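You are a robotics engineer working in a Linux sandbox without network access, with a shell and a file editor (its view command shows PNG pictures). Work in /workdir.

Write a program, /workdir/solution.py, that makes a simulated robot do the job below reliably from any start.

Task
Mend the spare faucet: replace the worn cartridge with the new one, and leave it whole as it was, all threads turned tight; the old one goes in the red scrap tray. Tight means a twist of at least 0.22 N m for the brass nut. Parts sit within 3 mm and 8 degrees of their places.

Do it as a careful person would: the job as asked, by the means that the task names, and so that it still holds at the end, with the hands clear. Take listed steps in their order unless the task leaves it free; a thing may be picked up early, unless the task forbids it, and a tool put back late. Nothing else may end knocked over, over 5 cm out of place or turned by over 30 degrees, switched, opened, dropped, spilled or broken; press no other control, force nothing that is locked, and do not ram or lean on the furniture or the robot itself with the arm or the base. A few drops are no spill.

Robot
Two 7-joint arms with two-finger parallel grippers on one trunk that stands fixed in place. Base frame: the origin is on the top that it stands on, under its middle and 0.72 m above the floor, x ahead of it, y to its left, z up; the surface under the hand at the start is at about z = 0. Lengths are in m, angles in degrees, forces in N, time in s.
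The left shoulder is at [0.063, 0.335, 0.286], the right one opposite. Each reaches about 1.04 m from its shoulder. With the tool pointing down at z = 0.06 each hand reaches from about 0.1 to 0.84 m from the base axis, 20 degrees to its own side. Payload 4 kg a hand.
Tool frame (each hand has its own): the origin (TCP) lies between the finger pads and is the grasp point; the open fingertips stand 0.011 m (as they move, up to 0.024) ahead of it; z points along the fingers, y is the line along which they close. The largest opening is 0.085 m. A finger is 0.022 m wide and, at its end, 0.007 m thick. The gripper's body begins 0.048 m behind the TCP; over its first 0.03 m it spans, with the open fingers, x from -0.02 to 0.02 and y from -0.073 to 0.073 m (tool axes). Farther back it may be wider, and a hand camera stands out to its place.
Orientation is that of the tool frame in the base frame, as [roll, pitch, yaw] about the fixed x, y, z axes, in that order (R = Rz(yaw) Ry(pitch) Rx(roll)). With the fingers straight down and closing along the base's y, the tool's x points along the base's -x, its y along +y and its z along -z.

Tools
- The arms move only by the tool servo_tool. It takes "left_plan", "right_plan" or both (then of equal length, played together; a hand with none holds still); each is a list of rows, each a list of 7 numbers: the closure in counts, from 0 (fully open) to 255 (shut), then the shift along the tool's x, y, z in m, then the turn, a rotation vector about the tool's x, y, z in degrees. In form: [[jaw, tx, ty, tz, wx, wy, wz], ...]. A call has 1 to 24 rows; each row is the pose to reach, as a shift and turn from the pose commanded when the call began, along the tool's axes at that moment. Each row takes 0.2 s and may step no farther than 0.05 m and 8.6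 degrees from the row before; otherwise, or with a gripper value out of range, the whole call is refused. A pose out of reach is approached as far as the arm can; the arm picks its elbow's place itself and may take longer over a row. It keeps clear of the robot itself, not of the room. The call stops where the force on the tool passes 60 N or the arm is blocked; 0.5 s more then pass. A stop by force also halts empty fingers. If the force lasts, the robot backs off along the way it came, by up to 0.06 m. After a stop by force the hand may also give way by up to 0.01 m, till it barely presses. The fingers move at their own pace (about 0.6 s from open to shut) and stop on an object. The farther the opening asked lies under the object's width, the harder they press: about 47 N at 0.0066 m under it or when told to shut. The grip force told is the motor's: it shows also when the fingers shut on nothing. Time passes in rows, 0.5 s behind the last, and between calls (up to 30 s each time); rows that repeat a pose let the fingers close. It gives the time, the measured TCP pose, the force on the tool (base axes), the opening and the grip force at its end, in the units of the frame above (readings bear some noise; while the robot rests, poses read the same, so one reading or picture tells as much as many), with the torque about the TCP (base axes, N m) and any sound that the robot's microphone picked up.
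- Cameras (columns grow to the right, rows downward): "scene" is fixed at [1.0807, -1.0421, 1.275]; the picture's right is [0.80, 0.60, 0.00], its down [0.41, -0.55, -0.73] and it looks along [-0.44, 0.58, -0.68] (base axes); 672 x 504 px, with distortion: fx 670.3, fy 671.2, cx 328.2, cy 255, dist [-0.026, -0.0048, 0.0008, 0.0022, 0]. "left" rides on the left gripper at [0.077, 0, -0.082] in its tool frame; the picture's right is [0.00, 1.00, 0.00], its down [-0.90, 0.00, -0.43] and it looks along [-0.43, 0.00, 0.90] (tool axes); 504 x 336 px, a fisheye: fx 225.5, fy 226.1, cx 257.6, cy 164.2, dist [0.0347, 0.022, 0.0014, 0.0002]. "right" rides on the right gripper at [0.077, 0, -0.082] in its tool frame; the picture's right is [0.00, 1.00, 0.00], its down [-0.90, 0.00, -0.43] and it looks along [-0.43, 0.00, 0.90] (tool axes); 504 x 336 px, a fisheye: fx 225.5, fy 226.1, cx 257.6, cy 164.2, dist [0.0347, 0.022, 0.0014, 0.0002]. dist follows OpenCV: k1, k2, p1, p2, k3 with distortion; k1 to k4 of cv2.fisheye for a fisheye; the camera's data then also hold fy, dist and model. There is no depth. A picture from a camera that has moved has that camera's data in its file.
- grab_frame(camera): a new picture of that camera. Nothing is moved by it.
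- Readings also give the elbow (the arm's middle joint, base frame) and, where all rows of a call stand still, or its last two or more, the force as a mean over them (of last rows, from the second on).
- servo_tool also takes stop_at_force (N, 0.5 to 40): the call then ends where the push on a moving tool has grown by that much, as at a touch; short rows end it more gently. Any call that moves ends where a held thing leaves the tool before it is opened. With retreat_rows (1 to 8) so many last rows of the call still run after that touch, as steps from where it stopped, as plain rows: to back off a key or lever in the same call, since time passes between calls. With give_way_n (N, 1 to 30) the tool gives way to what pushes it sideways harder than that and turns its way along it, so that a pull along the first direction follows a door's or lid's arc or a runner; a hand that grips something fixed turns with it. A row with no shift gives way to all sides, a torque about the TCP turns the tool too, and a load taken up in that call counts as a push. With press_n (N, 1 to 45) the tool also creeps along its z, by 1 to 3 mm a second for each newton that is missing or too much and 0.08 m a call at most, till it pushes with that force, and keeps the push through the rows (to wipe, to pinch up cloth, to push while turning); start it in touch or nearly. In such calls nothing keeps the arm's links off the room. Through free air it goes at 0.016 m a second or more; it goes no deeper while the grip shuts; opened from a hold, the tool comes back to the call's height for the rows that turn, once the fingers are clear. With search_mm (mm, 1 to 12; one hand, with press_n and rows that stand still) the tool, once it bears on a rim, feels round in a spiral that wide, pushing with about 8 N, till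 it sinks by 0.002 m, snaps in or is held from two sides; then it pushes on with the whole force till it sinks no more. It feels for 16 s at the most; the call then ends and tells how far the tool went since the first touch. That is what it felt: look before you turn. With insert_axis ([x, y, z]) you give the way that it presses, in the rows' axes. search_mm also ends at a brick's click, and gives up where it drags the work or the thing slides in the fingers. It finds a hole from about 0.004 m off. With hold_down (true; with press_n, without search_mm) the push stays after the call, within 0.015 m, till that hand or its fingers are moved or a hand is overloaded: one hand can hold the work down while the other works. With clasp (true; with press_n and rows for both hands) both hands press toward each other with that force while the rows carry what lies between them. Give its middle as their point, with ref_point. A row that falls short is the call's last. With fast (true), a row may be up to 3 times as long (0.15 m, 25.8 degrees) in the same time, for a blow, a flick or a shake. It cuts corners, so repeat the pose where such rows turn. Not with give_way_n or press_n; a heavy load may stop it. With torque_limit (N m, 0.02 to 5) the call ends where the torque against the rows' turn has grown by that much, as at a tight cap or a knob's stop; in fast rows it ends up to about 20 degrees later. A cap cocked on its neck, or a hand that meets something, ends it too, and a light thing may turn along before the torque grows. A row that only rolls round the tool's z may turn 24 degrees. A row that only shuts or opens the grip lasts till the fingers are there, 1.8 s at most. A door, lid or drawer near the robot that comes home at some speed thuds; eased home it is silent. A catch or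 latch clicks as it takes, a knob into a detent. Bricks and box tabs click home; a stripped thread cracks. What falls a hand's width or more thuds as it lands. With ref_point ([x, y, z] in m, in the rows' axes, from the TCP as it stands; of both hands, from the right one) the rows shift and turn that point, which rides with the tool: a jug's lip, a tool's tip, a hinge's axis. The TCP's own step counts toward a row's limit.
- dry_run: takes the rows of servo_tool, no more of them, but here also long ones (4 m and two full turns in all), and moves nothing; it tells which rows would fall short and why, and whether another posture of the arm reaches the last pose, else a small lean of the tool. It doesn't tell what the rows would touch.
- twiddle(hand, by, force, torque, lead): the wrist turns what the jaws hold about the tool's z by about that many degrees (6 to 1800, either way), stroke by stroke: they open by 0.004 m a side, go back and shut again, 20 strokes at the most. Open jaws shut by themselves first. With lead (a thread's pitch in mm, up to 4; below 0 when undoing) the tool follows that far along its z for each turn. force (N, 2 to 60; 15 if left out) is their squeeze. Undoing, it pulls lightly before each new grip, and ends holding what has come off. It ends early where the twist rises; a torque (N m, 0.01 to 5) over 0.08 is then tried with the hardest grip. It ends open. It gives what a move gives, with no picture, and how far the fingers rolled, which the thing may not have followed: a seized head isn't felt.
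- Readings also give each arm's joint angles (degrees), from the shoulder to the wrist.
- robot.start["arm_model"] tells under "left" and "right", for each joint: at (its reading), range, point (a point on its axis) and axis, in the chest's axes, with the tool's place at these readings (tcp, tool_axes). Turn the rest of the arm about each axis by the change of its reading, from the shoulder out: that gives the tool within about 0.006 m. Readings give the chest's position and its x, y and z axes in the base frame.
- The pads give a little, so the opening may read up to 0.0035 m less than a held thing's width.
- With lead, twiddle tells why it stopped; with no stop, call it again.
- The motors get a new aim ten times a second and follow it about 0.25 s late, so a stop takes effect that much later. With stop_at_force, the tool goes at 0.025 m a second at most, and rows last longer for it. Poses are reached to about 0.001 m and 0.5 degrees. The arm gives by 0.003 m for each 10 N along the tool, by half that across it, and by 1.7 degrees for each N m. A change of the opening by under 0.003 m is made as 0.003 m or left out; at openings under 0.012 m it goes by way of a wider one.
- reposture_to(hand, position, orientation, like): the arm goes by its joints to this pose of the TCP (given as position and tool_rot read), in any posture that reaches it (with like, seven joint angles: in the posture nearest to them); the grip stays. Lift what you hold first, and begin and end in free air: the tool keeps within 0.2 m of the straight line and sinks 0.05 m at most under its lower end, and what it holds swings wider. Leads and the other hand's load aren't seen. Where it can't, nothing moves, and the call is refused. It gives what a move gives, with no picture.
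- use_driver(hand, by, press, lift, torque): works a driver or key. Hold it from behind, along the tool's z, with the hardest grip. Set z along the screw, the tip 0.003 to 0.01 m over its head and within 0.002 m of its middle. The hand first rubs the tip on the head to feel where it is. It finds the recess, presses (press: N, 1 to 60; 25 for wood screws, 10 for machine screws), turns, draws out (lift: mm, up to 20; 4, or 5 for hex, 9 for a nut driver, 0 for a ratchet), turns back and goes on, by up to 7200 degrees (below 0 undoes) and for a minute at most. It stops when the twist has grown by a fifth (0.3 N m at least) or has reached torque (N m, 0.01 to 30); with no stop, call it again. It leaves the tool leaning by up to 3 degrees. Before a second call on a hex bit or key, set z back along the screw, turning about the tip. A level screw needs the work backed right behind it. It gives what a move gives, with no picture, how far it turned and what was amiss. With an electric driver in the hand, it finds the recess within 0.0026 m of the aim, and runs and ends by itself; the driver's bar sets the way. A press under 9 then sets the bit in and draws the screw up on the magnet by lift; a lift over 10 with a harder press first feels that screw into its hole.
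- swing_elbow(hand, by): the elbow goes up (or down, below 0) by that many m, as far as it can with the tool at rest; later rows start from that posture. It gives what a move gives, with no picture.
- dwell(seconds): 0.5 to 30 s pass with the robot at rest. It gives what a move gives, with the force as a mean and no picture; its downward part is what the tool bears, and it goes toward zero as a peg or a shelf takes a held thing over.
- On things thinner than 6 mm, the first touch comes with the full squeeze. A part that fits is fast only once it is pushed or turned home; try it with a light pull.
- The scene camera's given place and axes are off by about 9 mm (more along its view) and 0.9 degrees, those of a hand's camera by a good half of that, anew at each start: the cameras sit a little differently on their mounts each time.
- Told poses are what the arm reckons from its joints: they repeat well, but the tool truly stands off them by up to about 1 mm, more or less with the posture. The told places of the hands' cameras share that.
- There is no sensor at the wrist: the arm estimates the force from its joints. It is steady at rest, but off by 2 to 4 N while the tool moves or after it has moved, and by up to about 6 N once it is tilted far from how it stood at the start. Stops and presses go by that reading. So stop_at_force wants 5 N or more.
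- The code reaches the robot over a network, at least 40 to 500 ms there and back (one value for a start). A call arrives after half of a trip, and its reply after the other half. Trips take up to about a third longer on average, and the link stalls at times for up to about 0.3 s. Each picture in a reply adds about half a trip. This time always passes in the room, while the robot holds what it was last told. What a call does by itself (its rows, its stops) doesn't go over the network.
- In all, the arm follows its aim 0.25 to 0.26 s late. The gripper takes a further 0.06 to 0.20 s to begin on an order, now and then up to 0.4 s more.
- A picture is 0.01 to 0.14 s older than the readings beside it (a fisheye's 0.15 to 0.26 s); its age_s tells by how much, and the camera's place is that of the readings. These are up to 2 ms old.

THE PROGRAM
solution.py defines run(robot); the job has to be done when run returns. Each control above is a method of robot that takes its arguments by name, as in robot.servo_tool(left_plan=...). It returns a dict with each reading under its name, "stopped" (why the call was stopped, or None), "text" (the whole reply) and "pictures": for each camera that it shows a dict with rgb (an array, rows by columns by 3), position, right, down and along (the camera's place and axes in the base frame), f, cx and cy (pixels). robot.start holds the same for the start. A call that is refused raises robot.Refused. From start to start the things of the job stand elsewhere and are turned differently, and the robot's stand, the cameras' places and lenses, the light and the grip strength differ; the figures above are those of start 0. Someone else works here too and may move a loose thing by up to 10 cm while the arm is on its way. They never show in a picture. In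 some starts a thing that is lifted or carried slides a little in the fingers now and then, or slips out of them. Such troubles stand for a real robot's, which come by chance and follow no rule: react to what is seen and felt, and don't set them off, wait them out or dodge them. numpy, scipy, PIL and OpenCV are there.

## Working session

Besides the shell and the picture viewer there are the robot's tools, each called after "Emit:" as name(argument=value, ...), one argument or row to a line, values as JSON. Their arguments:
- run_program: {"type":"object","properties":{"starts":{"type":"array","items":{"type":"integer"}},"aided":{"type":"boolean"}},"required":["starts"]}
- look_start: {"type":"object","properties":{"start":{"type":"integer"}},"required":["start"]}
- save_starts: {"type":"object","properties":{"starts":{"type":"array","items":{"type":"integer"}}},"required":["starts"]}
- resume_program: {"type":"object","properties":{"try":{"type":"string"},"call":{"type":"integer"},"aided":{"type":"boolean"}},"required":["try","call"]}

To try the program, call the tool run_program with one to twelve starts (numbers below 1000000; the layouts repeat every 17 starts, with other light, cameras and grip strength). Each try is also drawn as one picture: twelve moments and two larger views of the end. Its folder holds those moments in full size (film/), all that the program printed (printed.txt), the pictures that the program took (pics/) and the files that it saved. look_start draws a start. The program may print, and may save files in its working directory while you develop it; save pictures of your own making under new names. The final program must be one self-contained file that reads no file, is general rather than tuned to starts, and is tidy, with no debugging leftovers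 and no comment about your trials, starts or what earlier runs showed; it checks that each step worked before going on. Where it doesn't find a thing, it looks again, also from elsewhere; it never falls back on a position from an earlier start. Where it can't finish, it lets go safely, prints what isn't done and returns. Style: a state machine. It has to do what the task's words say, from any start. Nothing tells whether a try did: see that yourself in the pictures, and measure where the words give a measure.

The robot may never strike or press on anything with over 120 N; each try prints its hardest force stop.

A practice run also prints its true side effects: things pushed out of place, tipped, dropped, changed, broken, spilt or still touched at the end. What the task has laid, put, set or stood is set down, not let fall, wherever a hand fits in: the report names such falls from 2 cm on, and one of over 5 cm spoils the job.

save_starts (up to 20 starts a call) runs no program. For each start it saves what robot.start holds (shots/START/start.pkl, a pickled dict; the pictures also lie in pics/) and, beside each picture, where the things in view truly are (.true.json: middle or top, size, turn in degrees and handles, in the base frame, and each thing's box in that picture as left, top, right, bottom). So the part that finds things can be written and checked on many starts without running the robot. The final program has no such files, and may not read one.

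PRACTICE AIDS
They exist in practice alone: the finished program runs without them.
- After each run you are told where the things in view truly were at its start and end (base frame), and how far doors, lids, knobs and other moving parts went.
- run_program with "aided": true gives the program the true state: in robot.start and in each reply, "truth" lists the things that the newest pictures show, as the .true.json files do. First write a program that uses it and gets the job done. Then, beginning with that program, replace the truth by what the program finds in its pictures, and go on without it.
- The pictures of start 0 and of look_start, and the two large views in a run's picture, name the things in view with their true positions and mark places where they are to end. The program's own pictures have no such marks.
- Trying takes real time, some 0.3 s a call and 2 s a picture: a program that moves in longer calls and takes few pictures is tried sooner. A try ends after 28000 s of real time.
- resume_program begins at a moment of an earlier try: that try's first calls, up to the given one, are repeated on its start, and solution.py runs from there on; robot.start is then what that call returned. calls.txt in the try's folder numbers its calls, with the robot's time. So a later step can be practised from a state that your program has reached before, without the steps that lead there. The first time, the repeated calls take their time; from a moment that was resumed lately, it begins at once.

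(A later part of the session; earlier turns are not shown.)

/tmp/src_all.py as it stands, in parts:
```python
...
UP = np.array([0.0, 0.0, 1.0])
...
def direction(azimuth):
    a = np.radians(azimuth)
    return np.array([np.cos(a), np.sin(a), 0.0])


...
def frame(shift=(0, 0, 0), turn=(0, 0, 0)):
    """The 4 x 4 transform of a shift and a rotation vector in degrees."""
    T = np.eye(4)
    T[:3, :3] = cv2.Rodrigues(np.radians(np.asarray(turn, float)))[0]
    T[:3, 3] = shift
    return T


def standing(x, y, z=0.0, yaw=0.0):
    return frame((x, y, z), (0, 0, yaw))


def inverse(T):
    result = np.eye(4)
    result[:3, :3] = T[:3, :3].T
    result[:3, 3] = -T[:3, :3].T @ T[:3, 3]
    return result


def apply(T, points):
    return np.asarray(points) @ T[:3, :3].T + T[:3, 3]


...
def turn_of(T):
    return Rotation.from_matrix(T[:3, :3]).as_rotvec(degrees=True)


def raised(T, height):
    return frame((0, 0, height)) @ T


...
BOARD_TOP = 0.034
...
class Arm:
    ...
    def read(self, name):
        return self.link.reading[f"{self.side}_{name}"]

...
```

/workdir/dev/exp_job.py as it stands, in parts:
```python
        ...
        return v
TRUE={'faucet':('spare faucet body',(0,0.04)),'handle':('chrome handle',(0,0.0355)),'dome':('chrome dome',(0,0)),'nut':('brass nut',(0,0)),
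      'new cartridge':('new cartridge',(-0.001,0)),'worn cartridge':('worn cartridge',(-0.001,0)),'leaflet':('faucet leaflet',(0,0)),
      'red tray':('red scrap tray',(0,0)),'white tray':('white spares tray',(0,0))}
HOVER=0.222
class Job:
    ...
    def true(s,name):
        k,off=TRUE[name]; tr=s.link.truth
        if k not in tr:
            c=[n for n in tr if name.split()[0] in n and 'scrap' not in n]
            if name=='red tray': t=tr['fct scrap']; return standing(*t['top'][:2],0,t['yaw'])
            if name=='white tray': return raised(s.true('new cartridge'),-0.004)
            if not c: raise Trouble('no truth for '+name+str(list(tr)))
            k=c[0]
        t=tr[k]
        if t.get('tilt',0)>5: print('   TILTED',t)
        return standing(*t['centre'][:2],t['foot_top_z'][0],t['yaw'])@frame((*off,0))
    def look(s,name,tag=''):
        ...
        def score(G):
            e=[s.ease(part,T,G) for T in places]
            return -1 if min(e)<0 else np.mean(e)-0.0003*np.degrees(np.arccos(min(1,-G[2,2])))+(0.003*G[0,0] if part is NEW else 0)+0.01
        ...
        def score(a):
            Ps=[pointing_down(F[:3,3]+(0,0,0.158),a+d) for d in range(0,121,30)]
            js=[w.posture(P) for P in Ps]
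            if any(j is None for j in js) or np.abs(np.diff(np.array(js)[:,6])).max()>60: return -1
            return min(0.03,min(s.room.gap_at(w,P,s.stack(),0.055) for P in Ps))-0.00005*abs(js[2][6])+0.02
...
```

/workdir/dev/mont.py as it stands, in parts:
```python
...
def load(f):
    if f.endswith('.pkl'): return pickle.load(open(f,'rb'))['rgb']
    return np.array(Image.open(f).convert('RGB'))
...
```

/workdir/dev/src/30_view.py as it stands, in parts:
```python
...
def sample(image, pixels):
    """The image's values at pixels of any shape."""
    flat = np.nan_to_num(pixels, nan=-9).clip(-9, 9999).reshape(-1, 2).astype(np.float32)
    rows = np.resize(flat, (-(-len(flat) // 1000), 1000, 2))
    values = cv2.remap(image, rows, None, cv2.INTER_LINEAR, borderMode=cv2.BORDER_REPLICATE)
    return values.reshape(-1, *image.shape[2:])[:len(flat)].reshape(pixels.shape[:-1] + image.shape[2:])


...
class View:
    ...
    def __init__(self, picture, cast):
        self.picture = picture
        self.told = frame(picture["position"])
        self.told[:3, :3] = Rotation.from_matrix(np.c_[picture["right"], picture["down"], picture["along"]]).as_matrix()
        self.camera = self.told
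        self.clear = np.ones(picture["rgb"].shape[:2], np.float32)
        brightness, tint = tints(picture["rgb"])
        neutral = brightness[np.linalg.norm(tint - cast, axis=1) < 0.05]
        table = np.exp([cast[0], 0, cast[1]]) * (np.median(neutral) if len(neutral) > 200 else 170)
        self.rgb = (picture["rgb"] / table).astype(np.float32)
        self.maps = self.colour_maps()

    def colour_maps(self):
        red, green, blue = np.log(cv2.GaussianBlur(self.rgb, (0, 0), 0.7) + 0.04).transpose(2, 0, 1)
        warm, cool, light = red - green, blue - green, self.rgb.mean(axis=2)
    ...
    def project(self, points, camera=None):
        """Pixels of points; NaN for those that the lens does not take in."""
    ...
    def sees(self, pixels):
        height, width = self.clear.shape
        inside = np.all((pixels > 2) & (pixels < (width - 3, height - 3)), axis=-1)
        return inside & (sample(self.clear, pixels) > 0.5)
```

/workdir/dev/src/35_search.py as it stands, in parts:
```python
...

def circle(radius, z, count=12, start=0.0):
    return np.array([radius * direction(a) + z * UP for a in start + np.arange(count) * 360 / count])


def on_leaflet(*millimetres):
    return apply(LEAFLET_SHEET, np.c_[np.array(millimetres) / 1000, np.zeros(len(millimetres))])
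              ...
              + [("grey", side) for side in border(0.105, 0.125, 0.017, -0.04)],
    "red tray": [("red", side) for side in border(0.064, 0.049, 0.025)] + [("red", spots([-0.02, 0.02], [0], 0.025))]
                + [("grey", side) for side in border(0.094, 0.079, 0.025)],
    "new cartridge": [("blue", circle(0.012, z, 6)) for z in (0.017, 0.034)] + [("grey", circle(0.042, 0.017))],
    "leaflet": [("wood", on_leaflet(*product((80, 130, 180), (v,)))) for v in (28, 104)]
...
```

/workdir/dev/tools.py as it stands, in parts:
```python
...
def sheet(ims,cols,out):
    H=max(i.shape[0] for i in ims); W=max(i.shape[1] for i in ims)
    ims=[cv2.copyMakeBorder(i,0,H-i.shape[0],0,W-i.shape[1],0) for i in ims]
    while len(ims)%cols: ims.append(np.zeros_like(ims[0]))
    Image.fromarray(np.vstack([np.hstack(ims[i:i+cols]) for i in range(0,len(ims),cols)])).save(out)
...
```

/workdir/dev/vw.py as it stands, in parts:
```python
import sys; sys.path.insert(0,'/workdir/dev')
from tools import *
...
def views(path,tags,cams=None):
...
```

View /tmp/a.png

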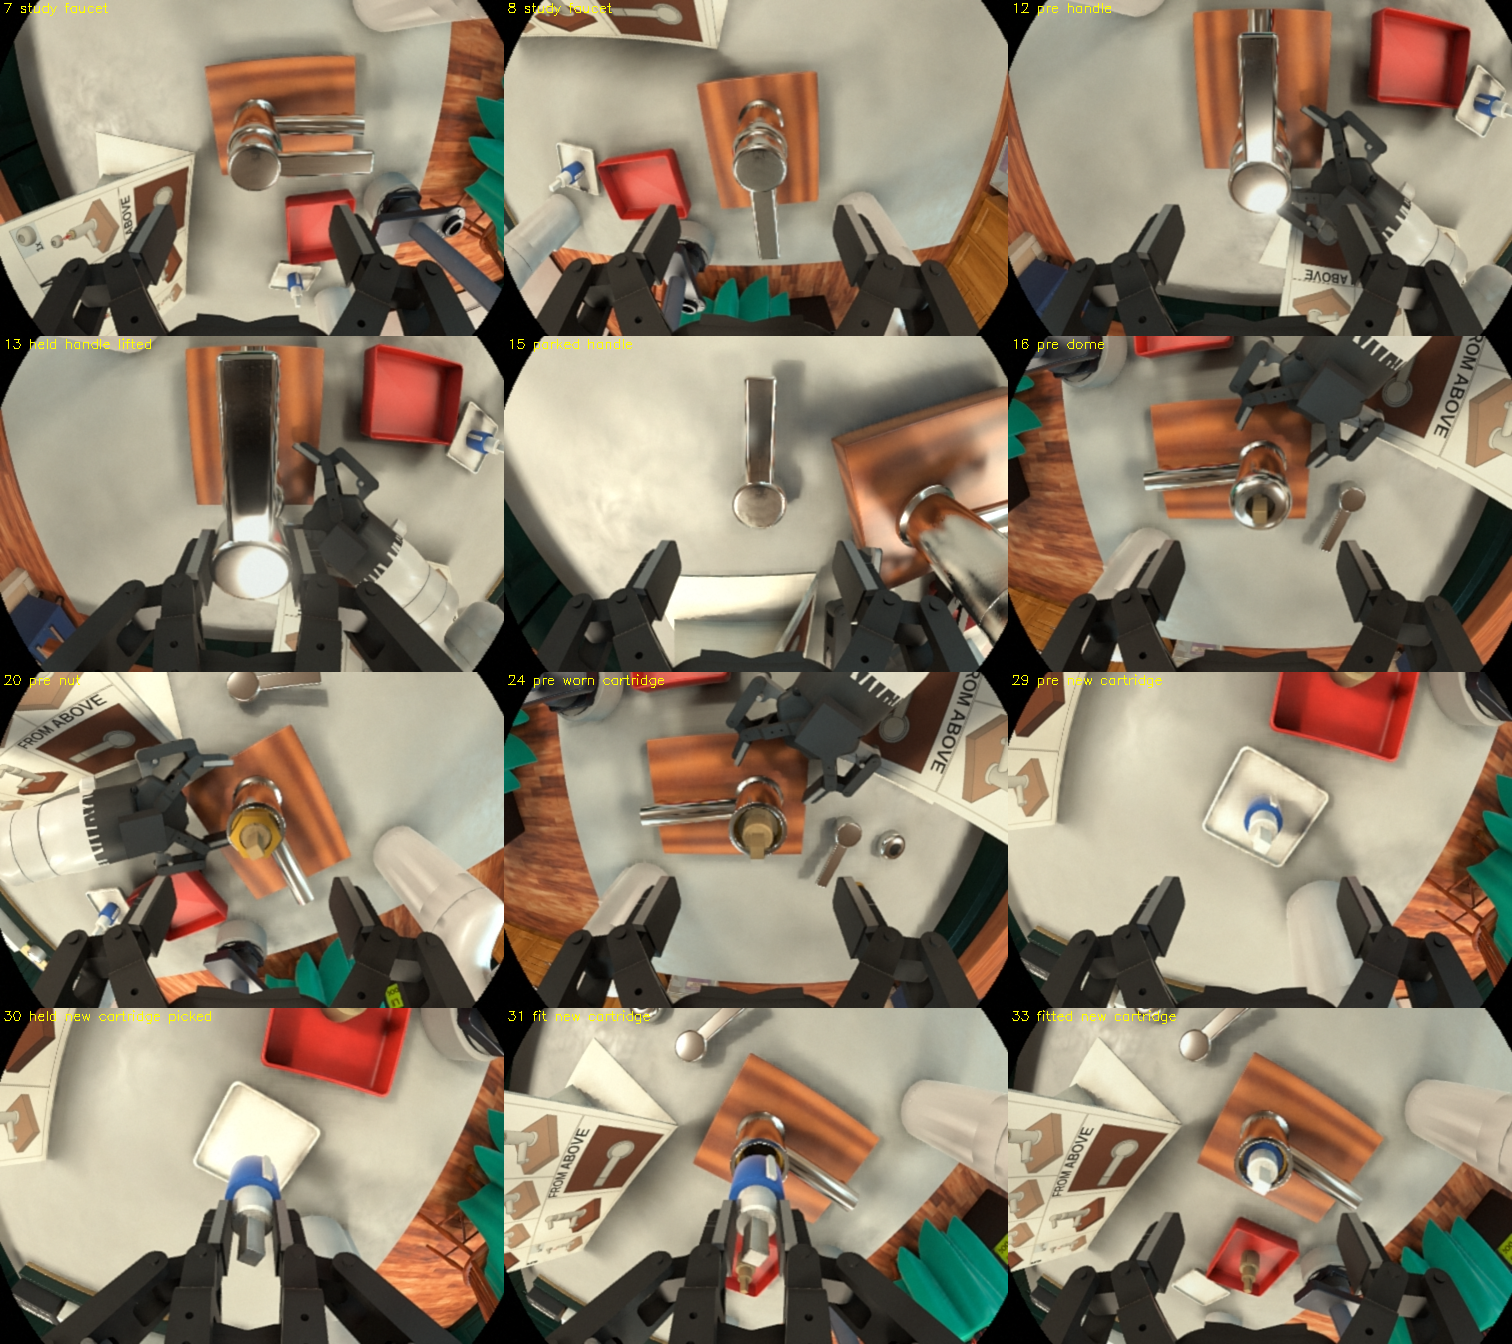

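```bash
cd /workdir && cat > /tmp/z.py <<'E'
import sys; sys.path.insert(0,'/workdir/dev')
from tools import *
ims=[]
for a in sys.argv[2:]:
    run,i,x,y,h=a.split(','); R=pickle.load(open(glob.glob(f'/workdir/runs/0[23]*_start{run}/recs.pkl')[-1] if not run.startswith('0') else f'/workdir/runs/{run}/recs.pkl','rb')); x,y,h=int(x),int(y),int(h)
    im=R[int(i)]['picture']['rgb'][max(0,y-h):y+h,x-h:x+h]; im=cv2.resize(im,None,fx=250/h,fy=250/h,interpolation=cv2.INTER_CUBIC); cv2.putText(im,a+R[int(i)]['tag'],(3,12),0,0.45,(255,255,0),1); ims.append(im)
sheet(ims,int(sys.argv[1]),'/tmp/a.png')
E
python3 /tmp/z.py 3 138,7,295,150,85 138,16,255,150,60 138,20,255,150,60 138,24,255,150,60 138,29,258,145,45 138,30,255,200,65
```

```text
(no output)
```

View /tmp/a.png

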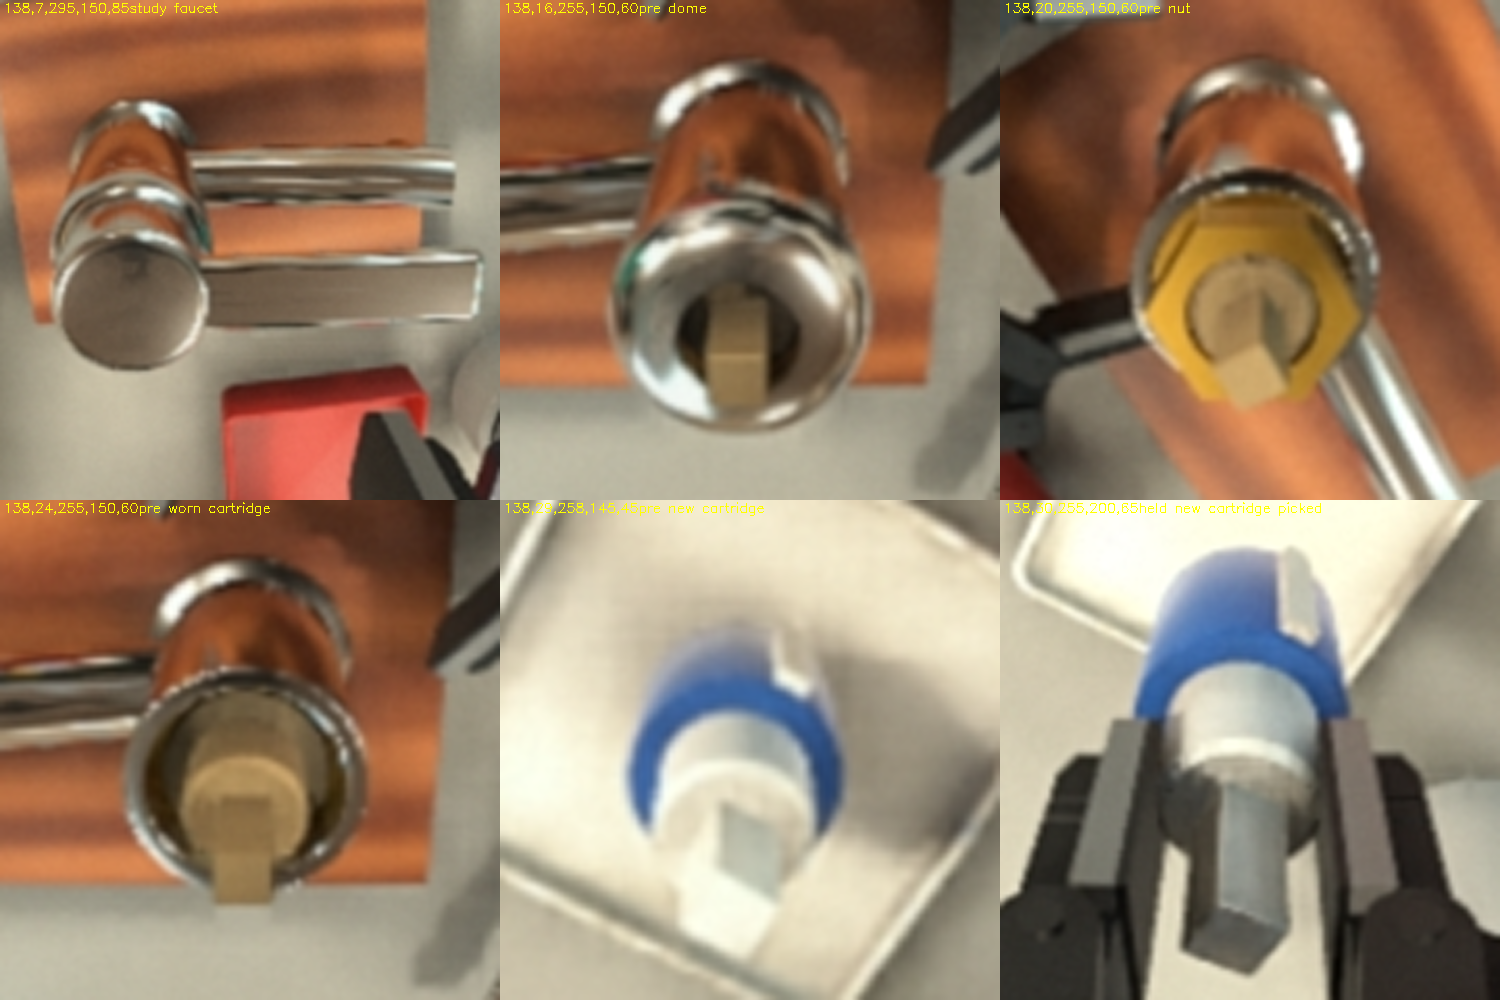

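```bash
cd /workdir && cat > dev/src/15_solids.py <<'E'


# ---------------------------------------------------------------- solids and their edges

def circle(radius, z, count=32, start=0.0):
    return np.array([radius * direction(a) + z * UP for a in start + np.arange(count) * 360 / count])


def turned(*profile, count=32):
    """The corners of a round piece with these (radius, height) along its side."""
    return np.concatenate([circle(radius, z, count) for radius, z in profile])


def cuboid(xs, ys, zs):
    return np.array(list(product(xs, ys, zs)))


class Solid:
    """A convex piece of a thing. Its colour tells it from what lies behind it; chrome has none."""

    def __init__(self, corners, colour=None, spacing=0.003, shows=True):
        self.corners, self.colour, self.shows = corners, colour, shows
        hull = ConvexHull(corners)
        self.planes = np.unique(hull.equations.round(6), axis=0)
        marks = []
        for face, k in product(range(len(hull.simplices)), range(3)):
            normals = hull.equations[[face, hull.neighbors[face, k]], :3]
            if hull.neighbors[face, k] > face and normals[0] @ normals[1] < 0.9999:
                a, b = corners[np.delete(hull.simplices[face], k)]
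                count = int(np.ceil(np.linalg.norm(b - a) / spacing))
                marks += [(a + (b - a) * (i + 0.5) / count, (b - a) / count, *normals) for i in range(count)]
        self.marks = np.array(marks)

    def edges(self, eye):
        """Points on the edges that face an eye, with their steps along the edge, the way out, and which are outline."""
        points, steps, first, second = self.marks.transpose(1, 0, 2)
        front = [np.sum((eye - points) * normals, axis=1) > 0 for normals in (first, second)]
        outline = front[0] != front[1]
        crease = front[0] & front[1] & (np.sum(first * second, axis=1) < 0.6)
        shown = outline | crease
        return points[shown], steps[shown], (first + second)[shown], outline[shown]

    def hides(self, points, eye):
        near = points @ self.planes[:, :3].T + self.planes[:, 3] + 0.0002
        far = self.planes[:, :3] @ eye + self.planes[:, 3]
        crossing = near / (near - far + 1e-12)
        enters = np.where((near > 0) & (far < 0), crossing, 0).max(axis=1)
        leaves = np.where((near < 0) & (far > 0), crossing, 1).min(axis=1)
        return (enters < leaves) & ~np.any((near > 0) & (far > 0), axis=1)
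E
cat > /tmp/shapes.py <<'E'
BOARD=Solid(cuboid((-0.08,0.08),(-0.14,0.06),(0,BOARD_TOP)),'wood',0.006)
E
python3 - <<'E'
import re
s=open('/workdir/dev/src/35_search.py').read()
s=s.replace('''def circle(radius, z, count=12, start=0.0):
    return np.array([radius * direction(a) + z * UP for a in start + np.arange(count) * 360 / count])


''','').replace("circle(0.042, 0.017))","circle(0.042, 0.017, 12))")
open('/workdir/dev/src/35_search.py','w').write(s)
E
cat > dev/src/40_fit.py <<'E'


# ---------------------------------------------------------------- fitting a shape to the edges in pictures

class Trace:
    """The edges of a shape that one view should show, as points in the shape's frame."""

    def __init__(self, shape, view, pose):
        self.view = view
        eye = apply(inverse(pose), view.camera[:3, 3])
        pieces = []
        for solid in shape:
            if solid.shows:
                points, steps, outward, outline = solid.edges(eye)
                seen = ~np.any([other.hides(points, eye) for other in shape if other is not solid]
                               + [np.zeros(len(points), bool)], axis=0)
                if solid.colour:
                    seen &= outline
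                pieces.append((points[seen], steps[seen], outward[seen], np.full(seen.sum(), solid.colour or "")))
        points, steps, outward, colours = map(np.concatenate, zip(*pieces))
        pixels, ahead, beside = (view.project(apply(pose, p)) for p in (points, points + steps, points + outward / 1000))
        lengths = np.linalg.norm(ahead - pixels, axis=1)
        normals = (ahead - pixels)[:, ::-1] * (1, -1) / (lengths[:, None] + 1e-9)
        normals *= np.sign(np.sum(normals * (beside - pixels), axis=1))[:, None]
        kept = view.sees(pixels) & (lengths > 0.2)
        self.points, self.colours, self.pixels, self.normals, self.lengths = (
            each[kept] for each in (points, colours, pixels, normals, lengths))

    def strengths(self, offsets):
        """How much of an edge there is at these distances outside each point (0 to 1)."""
        view = self.view
        at = self.pixels[:, None] + offsets[:, None] * self.normals[:, None]
        slopes = sample(view.slopes, at)
        across = np.linalg.norm(slopes[..., :3] * self.normals[:, None, :1] + slopes[..., 3:] * self.normals[:, None, 1:], axis=-1)
        strength = across / (across + FAIR_SLOPE) * (across / (np.linalg.norm(slopes, axis=-1) + 1e-6)) ** 8
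        for colour in set(self.colours) - {""}:
            rows = self.colours == colour
            inner, outer = (sample(view.maps[colour], at[rows] + side * self.normals[rows, None]) for side in (-2.5, 2.5))
            strength[rows] *= np.clip(inner - outer, 0, 1)
        return strength * view.sees(at), across

    def misses(self, blur):
        """How far outside each point its edge lies, in pixels, and how surely."""
        offsets = np.arange(-2.5 * blur - 1, 2.5 * blur + 1.01, 0.5)
        strength, across = self.strengths(offsets)
        before, here, after = across[:, :-2], across[:, 1:-1], across[:, 2:]
        peaks = (here > before) & (here >= after)
        places = offsets[1:-1] + np.where(peaks, 0.25 * (after - before) / (2 * here - before - after + 1e-9), 0)
        weights = peaks * strength[:, 1:-1] ** 2 * np.exp(-0.5 * (places / blur) ** 2)
        total = weights.sum(axis=1)
        return np.sum(weights * places, axis=1) / (total + 1e-9), total / (total + 0.05)


FAIR_SLOPE = 0.03
MOUNT_SPREAD = np.array([0.003, 0.003, 0.004, 0.35, 0.35, 0.35])


def nudged(pose, change):
    return pose @ frame(change[:3], change[3:])


def fit(shape, views, pose, spread, blurs=(3, 2, 1.5, 1, 1, 0.8), mount=None):
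    """Move a pose, within the given spread (m and degrees in its own axes), till the shape's edges lie on the pictures'.

    With a mount, the views' camera is moved on its hand as well.
    """
    spread = np.r_[spread, np.zeros(6) if mount is None else MOUNT_SPREAD]
    free = np.flatnonzero(spread)
    units = np.eye(12)[free] * spread
    state = np.zeros(len(free))

    def placed(view, values):
        change = values @ units
        return nudged(pose, change[:6]), view.camera if mount is None else nudged(view.told, change[6:])

    for blur in blurs:
        normal, pull = np.eye(len(free)), -state
        for view in views:
            now, view.camera = placed(view, state)
            trace = Trace(shape, view, now)
            if len(trace.points):
                misses, sureness = trace.misses(blur)
                trials = (placed(view, state + 0.01 * unit) for unit in np.eye(len(free)))
                slopes = np.nan_to_num([np.sum((view.project(apply(T, trace.points), camera) - trace.pixels) * trace.normals, axis=1) * 100
                                        for T, camera in trials])
                weights = sureness * trace.lengths / 4 / (0.5 * blur) ** 2
                normal += slopes * weights @ slopes.T
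                pull = pull + slopes @ (weights * misses)
        state = state + np.linalg.solve(normal, pull)
    for view in views:
        view.camera = placed(view, state)[1]
    if mount is not None:
        mount[:] = nudged(np.eye(4), (state @ units)[6:])
    return nudged(pose, (state @ units)[:6])


def agreement(shape, views, pose):
    """The share of a shape's edges that the views show where they should be."""
    traces = [trace for trace in (Trace(shape, view, pose) for view in views) if len(trace.points)]
    found = sum(trace.lengths @ trace.misses(1.0)[1] for trace in traces)
    return found / (sum(trace.lengths.sum() for trace in traces) + 10)
E
python3 - <<'E'
s=open('/workdir/dev/src/30_view.py').read()
s=s.replace('''        self.maps = self.colour_maps()
''','''        self.maps = self.colour_maps()
        smooth = cv2.GaussianBlur(self.rgb, (0, 0), 0.6)
        self.slopes = np.dstack([cv2.Scharr(smooth, -1, *way, scale=1 / 32) for way in ((1, 0), (0, 1))])
''')
s=s.replace('''    values = cv2.remap(image, rows, None, cv2.INTER_LINEAR, borderMode=cv2.BORDER_REPLICATE)
''','''    values = cv2.remap(image, rows, None, cv2.INTER_LINEAR, borderMode=cv2.BORDER_REPLICATE)
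''')
open('/workdir/dev/src/30_view.py','w').write(s)
E
cat > dev/fitdev.py <<'E'
from vw import *
RUNS=sorted(glob.glob('/workdir/runs/029_start*')+glob.glob('/workdir/runs/032_start*'))
TRUE={'faucet':('spare faucet body',(0,0.04)),'handle':('chrome handle',(0,0.0355)),'dome':('chrome dome',(0,0)),'nut':('brass nut',(0,0)),
      'new cartridge':('new cartridge',(-0.001,0)),'worn cartridge':('worn cartridge',(-0.001,0)),'leaflet':('faucet leaflet',(0,0)),
      'red tray':('red scrap tray',(0,0)),'white tray':('white spares tray',(0,0))}
def true(v,name):
    k,off=TRUE[name]; t=v.rec['truth'][k]
    return standing(*t['centre'][:2],t['foot_top_z'][0],t['yaw'])@frame((*off,0))
def diff(A,B):
    d=inverse(A)@B; return np.r_[d[:3,3]*1000,turn_of(d)]
def fmt(x): return ' '.join('%5.1f'%a for a in x)
def draw(shape,v,pose,half=None,size=500,centre=None,label=''):
    t=Trace(shape,v,pose); P=t.pixels
    c=(P.min(0)+P.max(0))/2 if centre is None else v.project(apply(pose,centre)); half=half or (P.max(0)-P.min(0)).max()/2+8; sc=size/2/half
    M=np.float32([[sc,0,size/2-sc*c[0]],[0,sc,size/2-sc*c[1]]]); im=cv2.warpAffine(np.ascontiguousarray(v.picture['rgb']),M,(size,size),flags=cv2.INTER_CUBIC)
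    m,w=t.misses(1.0)
    for p,ww in zip(P,w):
        q=M@np.r_[p,1]; cv2.circle(im,tuple((q*16).astype(int)),20,(int(255*(1-ww)),int(255*ww),255*(ww<0.5).item()),-1,cv2.LINE_AA,4)
    cv2.putText(im,label,(3,12),0,0.45,(255,255,0),1); return im
E
cat > /tmp/t1.py <<'E'
import sys; sys.path.insert(0,'/workdir/dev')
from fitdev import *
import time
exec(open('/tmp/shapes.py').read())
ims=[]
for run in RUNS:
    V=views(run+'/recs.pkl',('study faucet',))[:4]
    if not V: continue
    V=[v for v in V if v.rec['reading']['time_s']<150]
    F=true(V[0],'faucet'); M=np.eye(4); t=time.time()
    P=fit([BOARD],V,F,(0.01,0.01,0,0,0,5),(8,6,4,3,2,1.5,1,1,0.8,0.8),M)
    print(run[-3:],len(V),V[0].rec['camera'][0],fmt(diff(F,P)),'| mount',fmt(diff(np.eye(4),M)),'agree %.2f'%agreement([BOARD],V,P),'%.2fs'%(time.time()-t))
    if len(ims)<6: ims.append(draw([BOARD],V[len(ims)%len(V)],P))
sheet(ims,3,'/tmp/a.png')
E
python3 /tmp/t1.py
```

```text
119 4 l   0.3   0.8   0.0   0.0   0.0  -0.5 | mount   3.9   2.7  -4.7  -0.2  -0.1   0.0 agree 0.68 0.08s
120 4 r  -0.4  -0.6   0.0   0.0   0.0   0.4 | mount  -0.9  -1.5  -9.2   0.6  -0.2  -0.1 agree 0.67 0.09s
123 4 l  -0.5   1.0   0.0   0.0   0.0  -0.5 | mount  -1.2  -0.5   2.2   0.3  -0.1   0.0 agree 0.69 0.08s
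136 4 r   1.5   0.0   0.0   0.0   0.0  -0.3 | mount   1.9  -1.0   5.4   0.3  -0.3  -0.2 agree 0.72 0.08s
138 4 r   0.4  -1.4   0.0   0.0   0.0   0.2 | mount   2.4   2.4  -2.3   0.2   0.2  -0.1 agree 0.73 0.08s
139 4 r   0.3  -0.6   0.0   0.0   0.0   0.4 | mount   4.8  -3.8  -3.6  -0.6   0.4   0.1 agree 0.72 0.08s
141 4 r  -0.9   0.5   0.0   0.0   0.0  -0.6 | mount  -4.0   2.0   0.0   0.1   0.1   0.2 agree 0.67 0.09s
142 4 r  -0.1   0.3   0.0   0.0   0.0  -0.7 | mount   0.6   0.7  -9.4  -0.0   0.1   0.0 agree 0.69 0.08s
143 4 l   0.0   0.4   0.0   0.0   0.0   0.3 | mount   2.4   2.3   5.8  -0.5  -0.2  -0.2 agree 0.71 0.08s
144 4 l  -0.2   0.6   0.0   0.0   0.0   0.5 | mount  -3.1   4.2  10.1  -0.2   0.3   0.1 agree 0.71 0.08s
145 4 r  -1.0   0.3   0.0   0.0   0.0   0.0 | mount   6.8  -1.1   1.7  -0.6   0.2  -0.0 agree 0.68 0.08s
```

View /tmp/a.png

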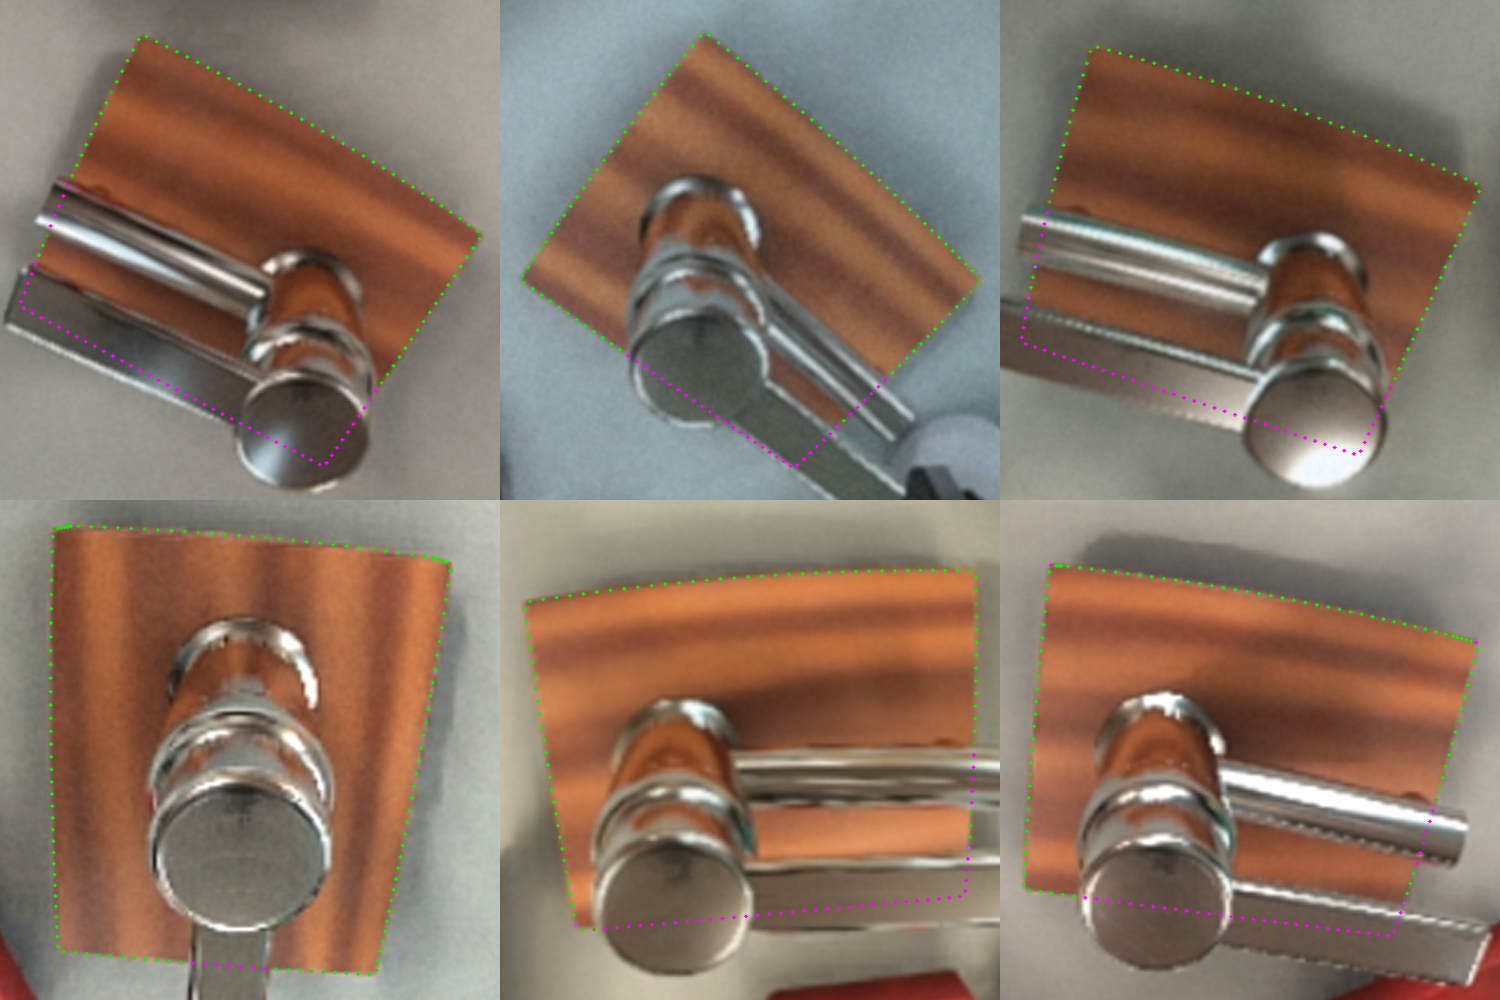

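```bash
cd /workdir && cat > /tmp/shapes.py <<'E'
BOARD=Solid(cuboid((-0.08,0.08),(-0.14,0.06),(0,BOARD_TOP)),'wood',0.006)
def mk(p):
    S={}
    S['body']=[BOARD,Solid(turned((p['fr'],0.034),(p['fr'],p['fz']))),Solid(turned((p['cr'],0.034),(p['cr'],0.132))),
      Solid(np.concatenate([apply(frame((0,y,z),(90-p['sa'],0,0)),circle(p['sr'],0,16)) for y,z in((0,p['sz']),(-p['sl'],p['sz']+p['sl']*np.tan(np.radians(p['sa']))))]))]
    S['handle']=[Solid(turned((p['hr'],0),(p['hr'],p['hz']))),Solid(np.r_[cuboid((-p['lw'],p['lw']),(0,),(p['l0']-p['lt'],p['l0'])),cuboid((-p['lw'],p['lw']),(-p['ll'],),(p['l1']-p['lt'],p['l1']))])]
    S['dome']=[Solid(turned((p['d0'],0),(p['d1'],p['dz1']),(p['d2'],p['dz2']),(p['d3'],p['dz3'])))]
    return S
P0=dict(fr=0.031,fz=0.040,cr=0.025,sa=10,sr=0.011,sz=0.078,sl=0.118,hr=0.021,hz=0.034,lw=0.009,l0=0.028,l1=0.034,lt=0.006,ll=0.092,d0=0.025,d1=0.0245,dz1=0.01,d2=0.02,dz2=0.018,d3=0.012,dz3=0.0225)
def lifted(shape,z): return [Solid(s.corners+(0,0,z),s.colour,shows=s.shows) for s in shape]
E
cat > /tmp/t1.py <<'E'
import sys; sys.path.insert(0,'/workdir/dev')
from fitdev import *
exec(open('/tmp/shapes.py').read())
ims=[]; S=mk(P0); whole=S['body']+lifted(S['dome'],0.132)+lifted(S['handle'],0.156)
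for run in RUNS[:6]:
    V=views(run+'/recs.pkl',('study faucet',))[:4]
    F=true(V[0],'faucet'); M=np.eye(4)
    P=fit([BOARD],V,F,(0.01,0.01,0,0,0,5),(8,6,4,3,2,1.5,1,1,0.8,0.8),M)
    if len(ims)<6: ims.append(draw(whole,V[len(ims)%len(V)],P,75,centre=(0,-0.035,0.15)))
sheet(ims,3,'/tmp/a.png')
E
python3 /tmp/t1.py
```

```text
(no output)
```

View /tmp/a.png

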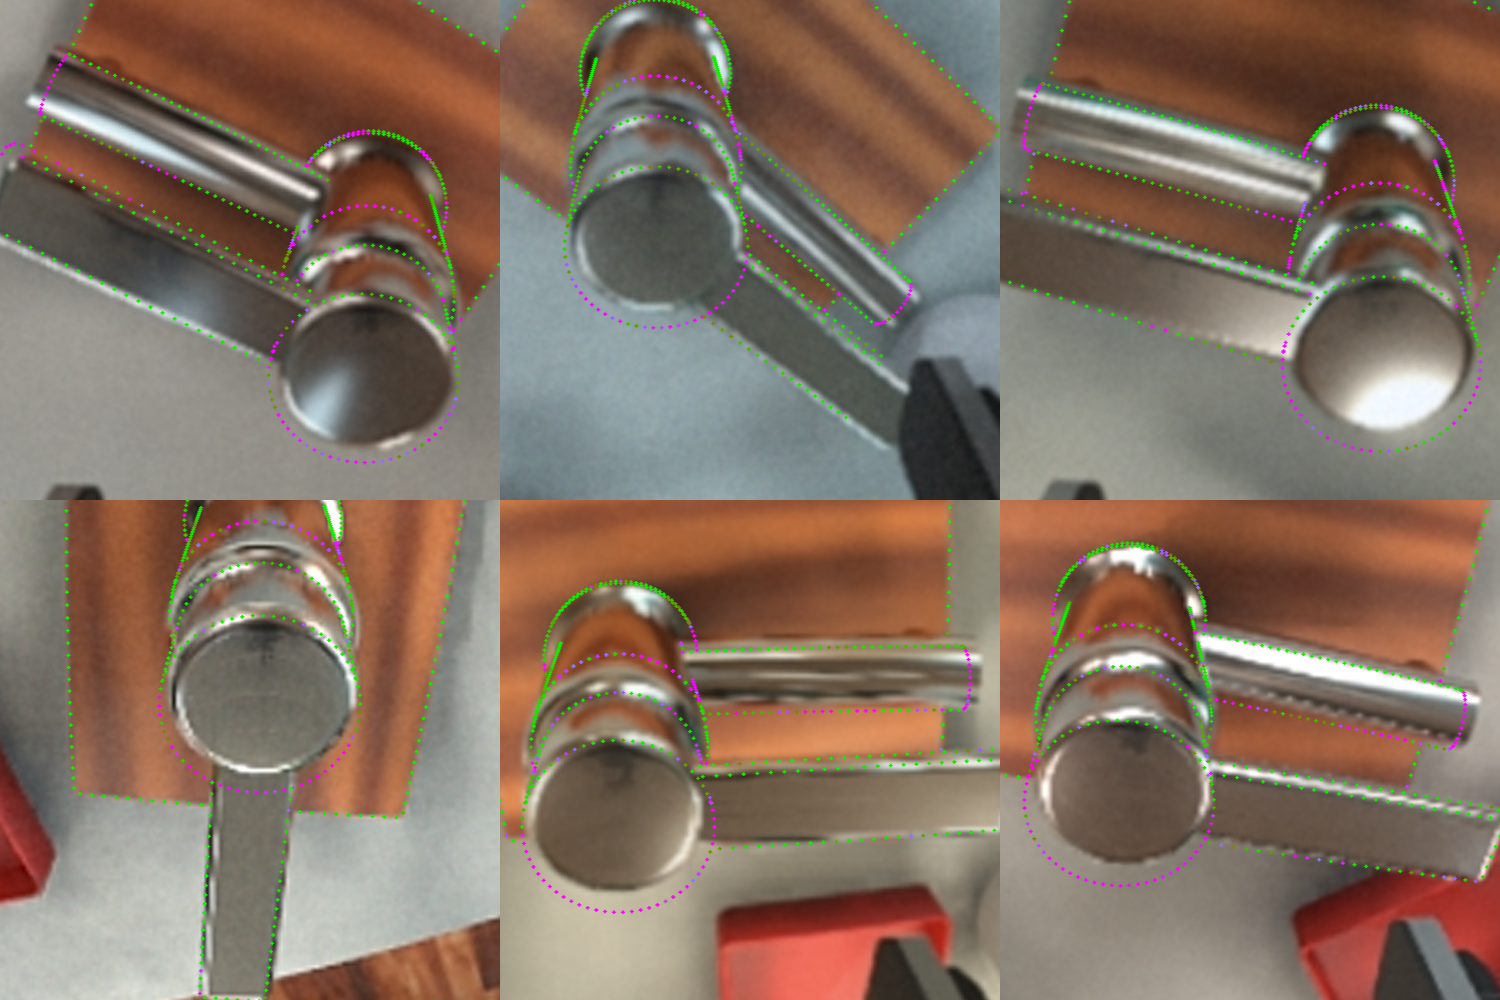

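```bash
cd /workdir && cat >> dev/fitdev.py <<'E'
BOARD=Solid(cuboid((-0.08,0.08),(-0.14,0.06),(0,BOARD_TOP)),'wood',0.006)
def lifted(shape,z): return [Solid(s.corners+(0,0,z),s.colour,shows=s.shows) for s in shape]
def calibrated(tags,runs=None):
    out=[]
    for run in runs or RUNS:
        f='/tmp/mount_%s.pkl'%run[-3:]
        if not os.path.exists(f):
            V=views(run+'/recs.pkl',('study faucet',))[:4]; M=np.eye(4)
            fit([BOARD],V,true(V[0],'faucet'),(0.01,0.01,0,0,0,5),(8,6,4,3,2,1.5,1,1,0.8,0.8),M); pickle.dump(M,open(f,'wb'))
        M=pickle.load(open(f,'rb'))
        for v in views(run+'/recs.pkl',tags):
            v.camera=v.told@M; v.run=run[-3:]; v.tag=v.rec['tag']; rd=v.rec['reading']; s=v.rec['camera']
            v.tool=frame(rd[s+'_position']); v.tool[:3,:3]=Rotation.from_euler('xyz',rd[s+'_tool_rot'],degrees=True).as_matrix(); out.append(v)
    return out
def strength(shape,v,pose):
    t=Trace(shape,v,pose)
    if not len(t.points): return 0
    return t.lengths@t.strengths(np.zeros(1))[0][:,0]/(t.lengths.sum()+10)
def tune(p,keys,score,steps=(0.002,0.001,0.0005,0.00025),rounds=2):
    p=dict(p); best=score(p)
    for st in steps:
        for _ in range(rounds):
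            for ks in keys:
                ks=ks.split('+')
                for sg in(1,-1):
                    while True:
                        q=dict(p)
                        for k in ks: q[k.lstrip('-')]+=sg*st*(1000 if k.endswith('a') else 1)*(-1 if k[0]=='-' else 1)
                        try: s=score(q)
                        except Exception as e: break
                        if s<=best: break
                        p,best=q,s
    print('%.3f'%best,{k:round(p[k],4) for k in p if any(k in [x.lstrip('-') for x in ks.split('+')] for ks in keys)}); return p
E
cat > /tmp/t2.py <<'E'
import sys; sys.path.insert(0,'/workdir/dev')
from fitdev import *
V=calibrated(('study faucet','pre handle','pre dome','pre worn','pre nut'))
V=[v for v in V if v.rec['reading']['time_s']<330 and not(v.tag=='pre nut' and 'worn cartridge' not in v.rec['fresh'])]
for v in V: v.F=fit([BOARD],[v],true(v,'faucet'),(0.003,0.003,0,0,0,2))
H=[v for v in V if v.tag in('study faucet','pre handle')]
print(len(V),len(H))
def disc(r,z): return Solid(turned((r,z-0.0001),(r,z)))
# hub rim
best=[]
for z in np.arange(0.028,0.0351,0.001):
    print('%.3f'%z,' '.join('%.2f'%np.mean([strength([d],v,raised(v.F,0.156)) for v in H[::2]]) for d in [disc(r,z) for r in np.arange(0.017,0.0216,0.0005)]))
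D=[v for v in V if v.tag=='pre worn cartridge']
print('body rim')
for z in np.arange(0.128,0.1351,0.001):
    print('%.3f'%z,' '.join('%.2f'%np.mean([strength([d],v,v.F) for v in D]) for d in [disc(r,z) for r in np.arange(0.019,0.0266,0.0005)]))
D=[v for v in V if v.tag=='pre dome']
print('dome')
for z in np.arange(0.0,0.024,0.002):
    print('%.3f'%z,' '.join('%.2f'%np.mean([strength([d],v,raised(v.F,0.132)) for v in D]) for d in [disc(r,z) for r in np.arange(0.009,0.0266,0.001)]))
print('flange')
for z in np.arange(0.034,0.044,0.002):
    print('%.3f'%z,' '.join('%.2f'%np.mean([strength([d,Solid(turned((0.026,0.034),(0.026,0.19)),shows=False)],v,v.F) for v in V[::3]]) for d in [disc(r,z) for r in np.arange(0.027,0.034,0.001)]))
E
python3 /tmp/t2.py
```

```text
75 55
0.028 0.48 0.53 0.53 0.50 0.47 0.47 0.50 0.50 0.46 0.39
0.029 0.45 0.53 0.56 0.55 0.51 0.48 0.48 0.48 0.44 0.36
0.030 0.43 0.51 0.57 0.57 0.54 0.49 0.46 0.43 0.40 0.34
0.031 0.42 0.47 0.54 0.56 0.54 0.49 0.43 0.39 0.36 0.33
0.032 0.41 0.44 0.48 0.52 0.52 0.47 0.41 0.37 0.34 0.31
0.033 0.39 0.41 0.43 0.45 0.46 0.44 0.41 0.36 0.34 0.31
0.034 0.35 0.38 0.39 0.38 0.38 0.40 0.40 0.37 0.34 0.31
0.035 0.31 0.33 0.34 0.33 0.33 0.35 0.38 0.37 0.35 0.32
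body rim
0.128 0.42 0.46 0.45 0.41 0.38 0.41 0.45 0.45 0.40 0.37 0.37 0.35 0.34 0.32 0.29 0.29
0.129 0.42 0.45 0.47 0.44 0.39 0.40 0.43 0.44 0.42 0.37 0.36 0.36 0.37 0.35 0.33 0.30
0.130 0.44 0.45 0.47 0.46 0.42 0.40 0.39 0.42 0.45 0.38 0.36 0.38 0.38 0.39 0.36 0.32
0.131 0.44 0.47 0.46 0.47 0.45 0.41 0.38 0.39 0.44 0.42 0.38 0.38 0.40 0.42 0.40 0.33
0.132 0.41 0.49 0.49 0.48 0.44 0.41 0.38 0.37 0.41 0.46 0.40 0.40 0.41 0.44 0.42 0.34
0.133 0.41 0.49 0.52 0.47 0.44 0.41 0.40 0.37 0.39 0.46 0.44 0.40 0.41 0.43 0.43 0.36
0.134 0.41 0.49 0.52 0.48 0.43 0.39 0.41 0.39 0.39 0.44 0.45 0.41 0.39 0.41 0.42 0.36
0.135 0.41 0.48 0.51 0.49 0.43 0.39 0.42 0.43 0.38 0.41 0.46 0.43 0.39 0.38 0.39 0.34
dome
0.000 0.28 0.24 0.20 0.19 0.20 0.21 0.22 0.27 0.29 0.29 0.32 0.31 0.26 0.29 0.30 0.24 0.22 0.23
0.002 0.31 0.28 0.23 0.19 0.20 0.21 0.22 0.25 0.30 0.28 0.30 0.32 0.30 0.29 0.32 0.30 0.24 0.24
0.004 0.31 0.31 0.27 0.23 0.20 0.22 0.24 0.24 0.27 0.28 0.28 0.35 0.34 0.29 0.32 0.34 0.29 0.26
0.006 0.28 0.31 0.30 0.27 0.24 0.21 0.24 0.24 0.25 0.28 0.30 0.34 0.37 0.34 0.31 0.36 0.36 0.29
0.008 0.27 0.29 0.32 0.32 0.28 0.24 0.22 0.25 0.25 0.27 0.31 0.33 0.37 0.37 0.34 0.37 0.40 0.34
0.010 0.26 0.28 0.32 0.34 0.32 0.27 0.22 0.23 0.28 0.27 0.30 0.33 0.35 0.40 0.40 0.38 0.40 0.40
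0.012 0.27 0.28 0.31 0.32 0.33 0.31 0.27 0.23 0.27 0.29 0.29 0.32 0.39 0.42 0.44 0.41 0.39 0.43
0.014 0.29 0.30 0.29 0.30 0.33 0.33 0.33 0.28 0.23 0.30 0.31 0.32 0.38 0.42 0.44 0.45 0.45 0.42
0.016 0.32 0.31 0.28 0.29 0.33 0.36 0.35 0.31 0.25 0.28 0.35 0.34 0.36 0.42 0.45 0.50 0.50 0.39
0.018 0.32 0.33 0.29 0.29 0.32 0.36 0.35 0.34 0.30 0.27 0.38 0.38 0.32 0.41 0.50 0.51 0.51 0.38
0.020 0.28 0.35 0.35 0.32 0.31 0.32 0.34 0.34 0.36 0.33 0.34 0.37 0.37 0.42 0.50 0.50 0.42 0.33
0.022 0.19 0.35 0.43 0.38 0.30 0.27 0.30 0.35 0.39 0.37 0.34 0.39 0.42 0.42 0.46 0.44 0.35 0.31
flange
0.034 0.21 0.34 0.43 0.48 0.45 0.34 0.21 0.15
0.036 0.18 0.31 0.42 0.48 0.47 0.35 0.22 0.15
0.038 0.16 0.28 0.41 0.48 0.48 0.37 0.23 0.15
0.040 0.14 0.26 0.39 0.48 0.48 0.39 0.25 0.15
0.042 0.12 0.24 0.37 0.47 0.48 0.40 0.26 0.16
```

```bash
cd /workdir && cat > /tmp/t2.py <<'E'
import sys; sys.path.insert(0,'/workdir/dev')
from fitdev import *
import src_all; src_all.FAIR_SLOPE=0.1
V=calibrated(('study faucet','pre handle','pre dome','pre worn','pre nut'))
V=[v for v in V if v.rec['reading']['time_s']<330 and not(v.tag=='pre nut' and 'worn cartridge' not in v.rec['fresh'])]
for v in V: v.F=fit([BOARD],[v],true(v,'faucet'),(0.003,0.003,0,0,0,2))
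H=[v for v in V if v.tag in('study faucet','pre handle')][::2]
p=dict(sa=10,sr=0.011,sz=0.078,sl=0.121,hr=0.0187,hz=0.0305,lw=0.009,lw1=0.009,l0=0.028,l1=0.034,lt=0.005,ll=0.092)
def handle(p): return [Solid(turned((0.021,0),(0.021,0.001),(p['hr'],p['hz']))),Solid(np.r_[cuboid((-p['lw'],p['lw']),(0,),(p['l0']-p['lt'],p['l0'])),cuboid((-p['lw1'],p['lw1']),(-p['ll'],),(p['l1']-p['lt'],p['l1']))])]
def sc(p):
    S=handle(p); return np.mean([strength(S,v,raised(v.F,0.156)) for v in H])
p=tune(p,'hr hz lw lw1 l0 l1 lt ll l0+l1'.split(),sc,(0.001,0.0005,0.00025),1)
def spout(p): return Solid(np.concatenate([apply(frame((0,y,z),(90-p['sa'],0,0)),circle(p['sr'],0,16)) for y,z in((0,p['sz']),(-p['sl'],p['sz']+p['sl']*np.tan(np.radians(p['sa']))))]))
occ=[Solid(s.corners+(0,0,0.156),shows=False) for s in handle(p)]+[Solid(turned((0.025,0.034),(0.025,0.15)),shows=False)]
def sc(p):
    S=[spout(p)]+occ; return np.mean([strength(S,v,v.F) for v in H])
p=tune(p,'sz sa sr sl'.split(),sc,(0.002,0.001,0.0005),1)
whole=[BOARD,spout(p),Solid(turned((0.0305,0.034),(0.0305,0.039))),Solid(turned((0.0255,0.034),(0.0255,0.132)))]+lifted([Solid(turned((0.025,0),(0.0248,0.016),(0.023,0.02),(0.018,0.0225)))],0.132)+lifted(handle(p),0.156)
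sheet([draw(whole,v,v.F,75,centre=(0,-0.035,0.15)) for v in H[1::4][:6]],3,'/tmp/a.png')
E
python3 /tmp/t2.py
```

```text
0.423 {'hr': 0.0185, 'hz': 0.03, 'lw': 0.0077, 'lw1': 0.0075, 'l0': 0.0255, 'l1': 0.0353, 'lt': 0.0073, 'll': 0.088}Traceback (most recent call last):
  File "/tmp/t2.py", line 17, in <module>
    p=tune(p,'sz sa sr sl'.split(),sc,(0.002,0.001,0.0005),1)
  File "/workdir/dev/fitdev.py", line 39, in tune
    p=dict(p); best=score(p)
                    ~~~~~^^^
  File "/tmp/t2.py", line 16, in sc
    S=[spout(p)]+occ; return np.mean([strength(S,v,v.F) for v in H])
                                      ~~~~~~~~^^^^^^^^^
  File "/workdir/dev/fitdev.py", line 35, in strength
    t=Trace(shape,v,pose)
  File "/tmp/src_all.py", line 403, in __init__
    kept = view.sees(pixels) & (lengths > 0.2)
           ~~~~~~~~~^^^^^^^^
  File "/tmp/src_all.py", line 293, in sees
    return inside & (sample(self.clear, pixels) > 0.5)
                     ~~~~~~^^^^^^^^^^^^^^^^^^^^
  File "/tmp/src_all.py", line 212, in sample
    values = cv2.remap(image, rows, None, cv2.INTER_LINEAR, borderMode=cv2.BORDER_REPLICATE)
cv2.error: OpenCV(4.12.0) /io/opencv/modules/imgproc/src/imgwarp.cpp:1703: error: (-215:Assertion failed) !_map1.empty() in function 'remap'
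```

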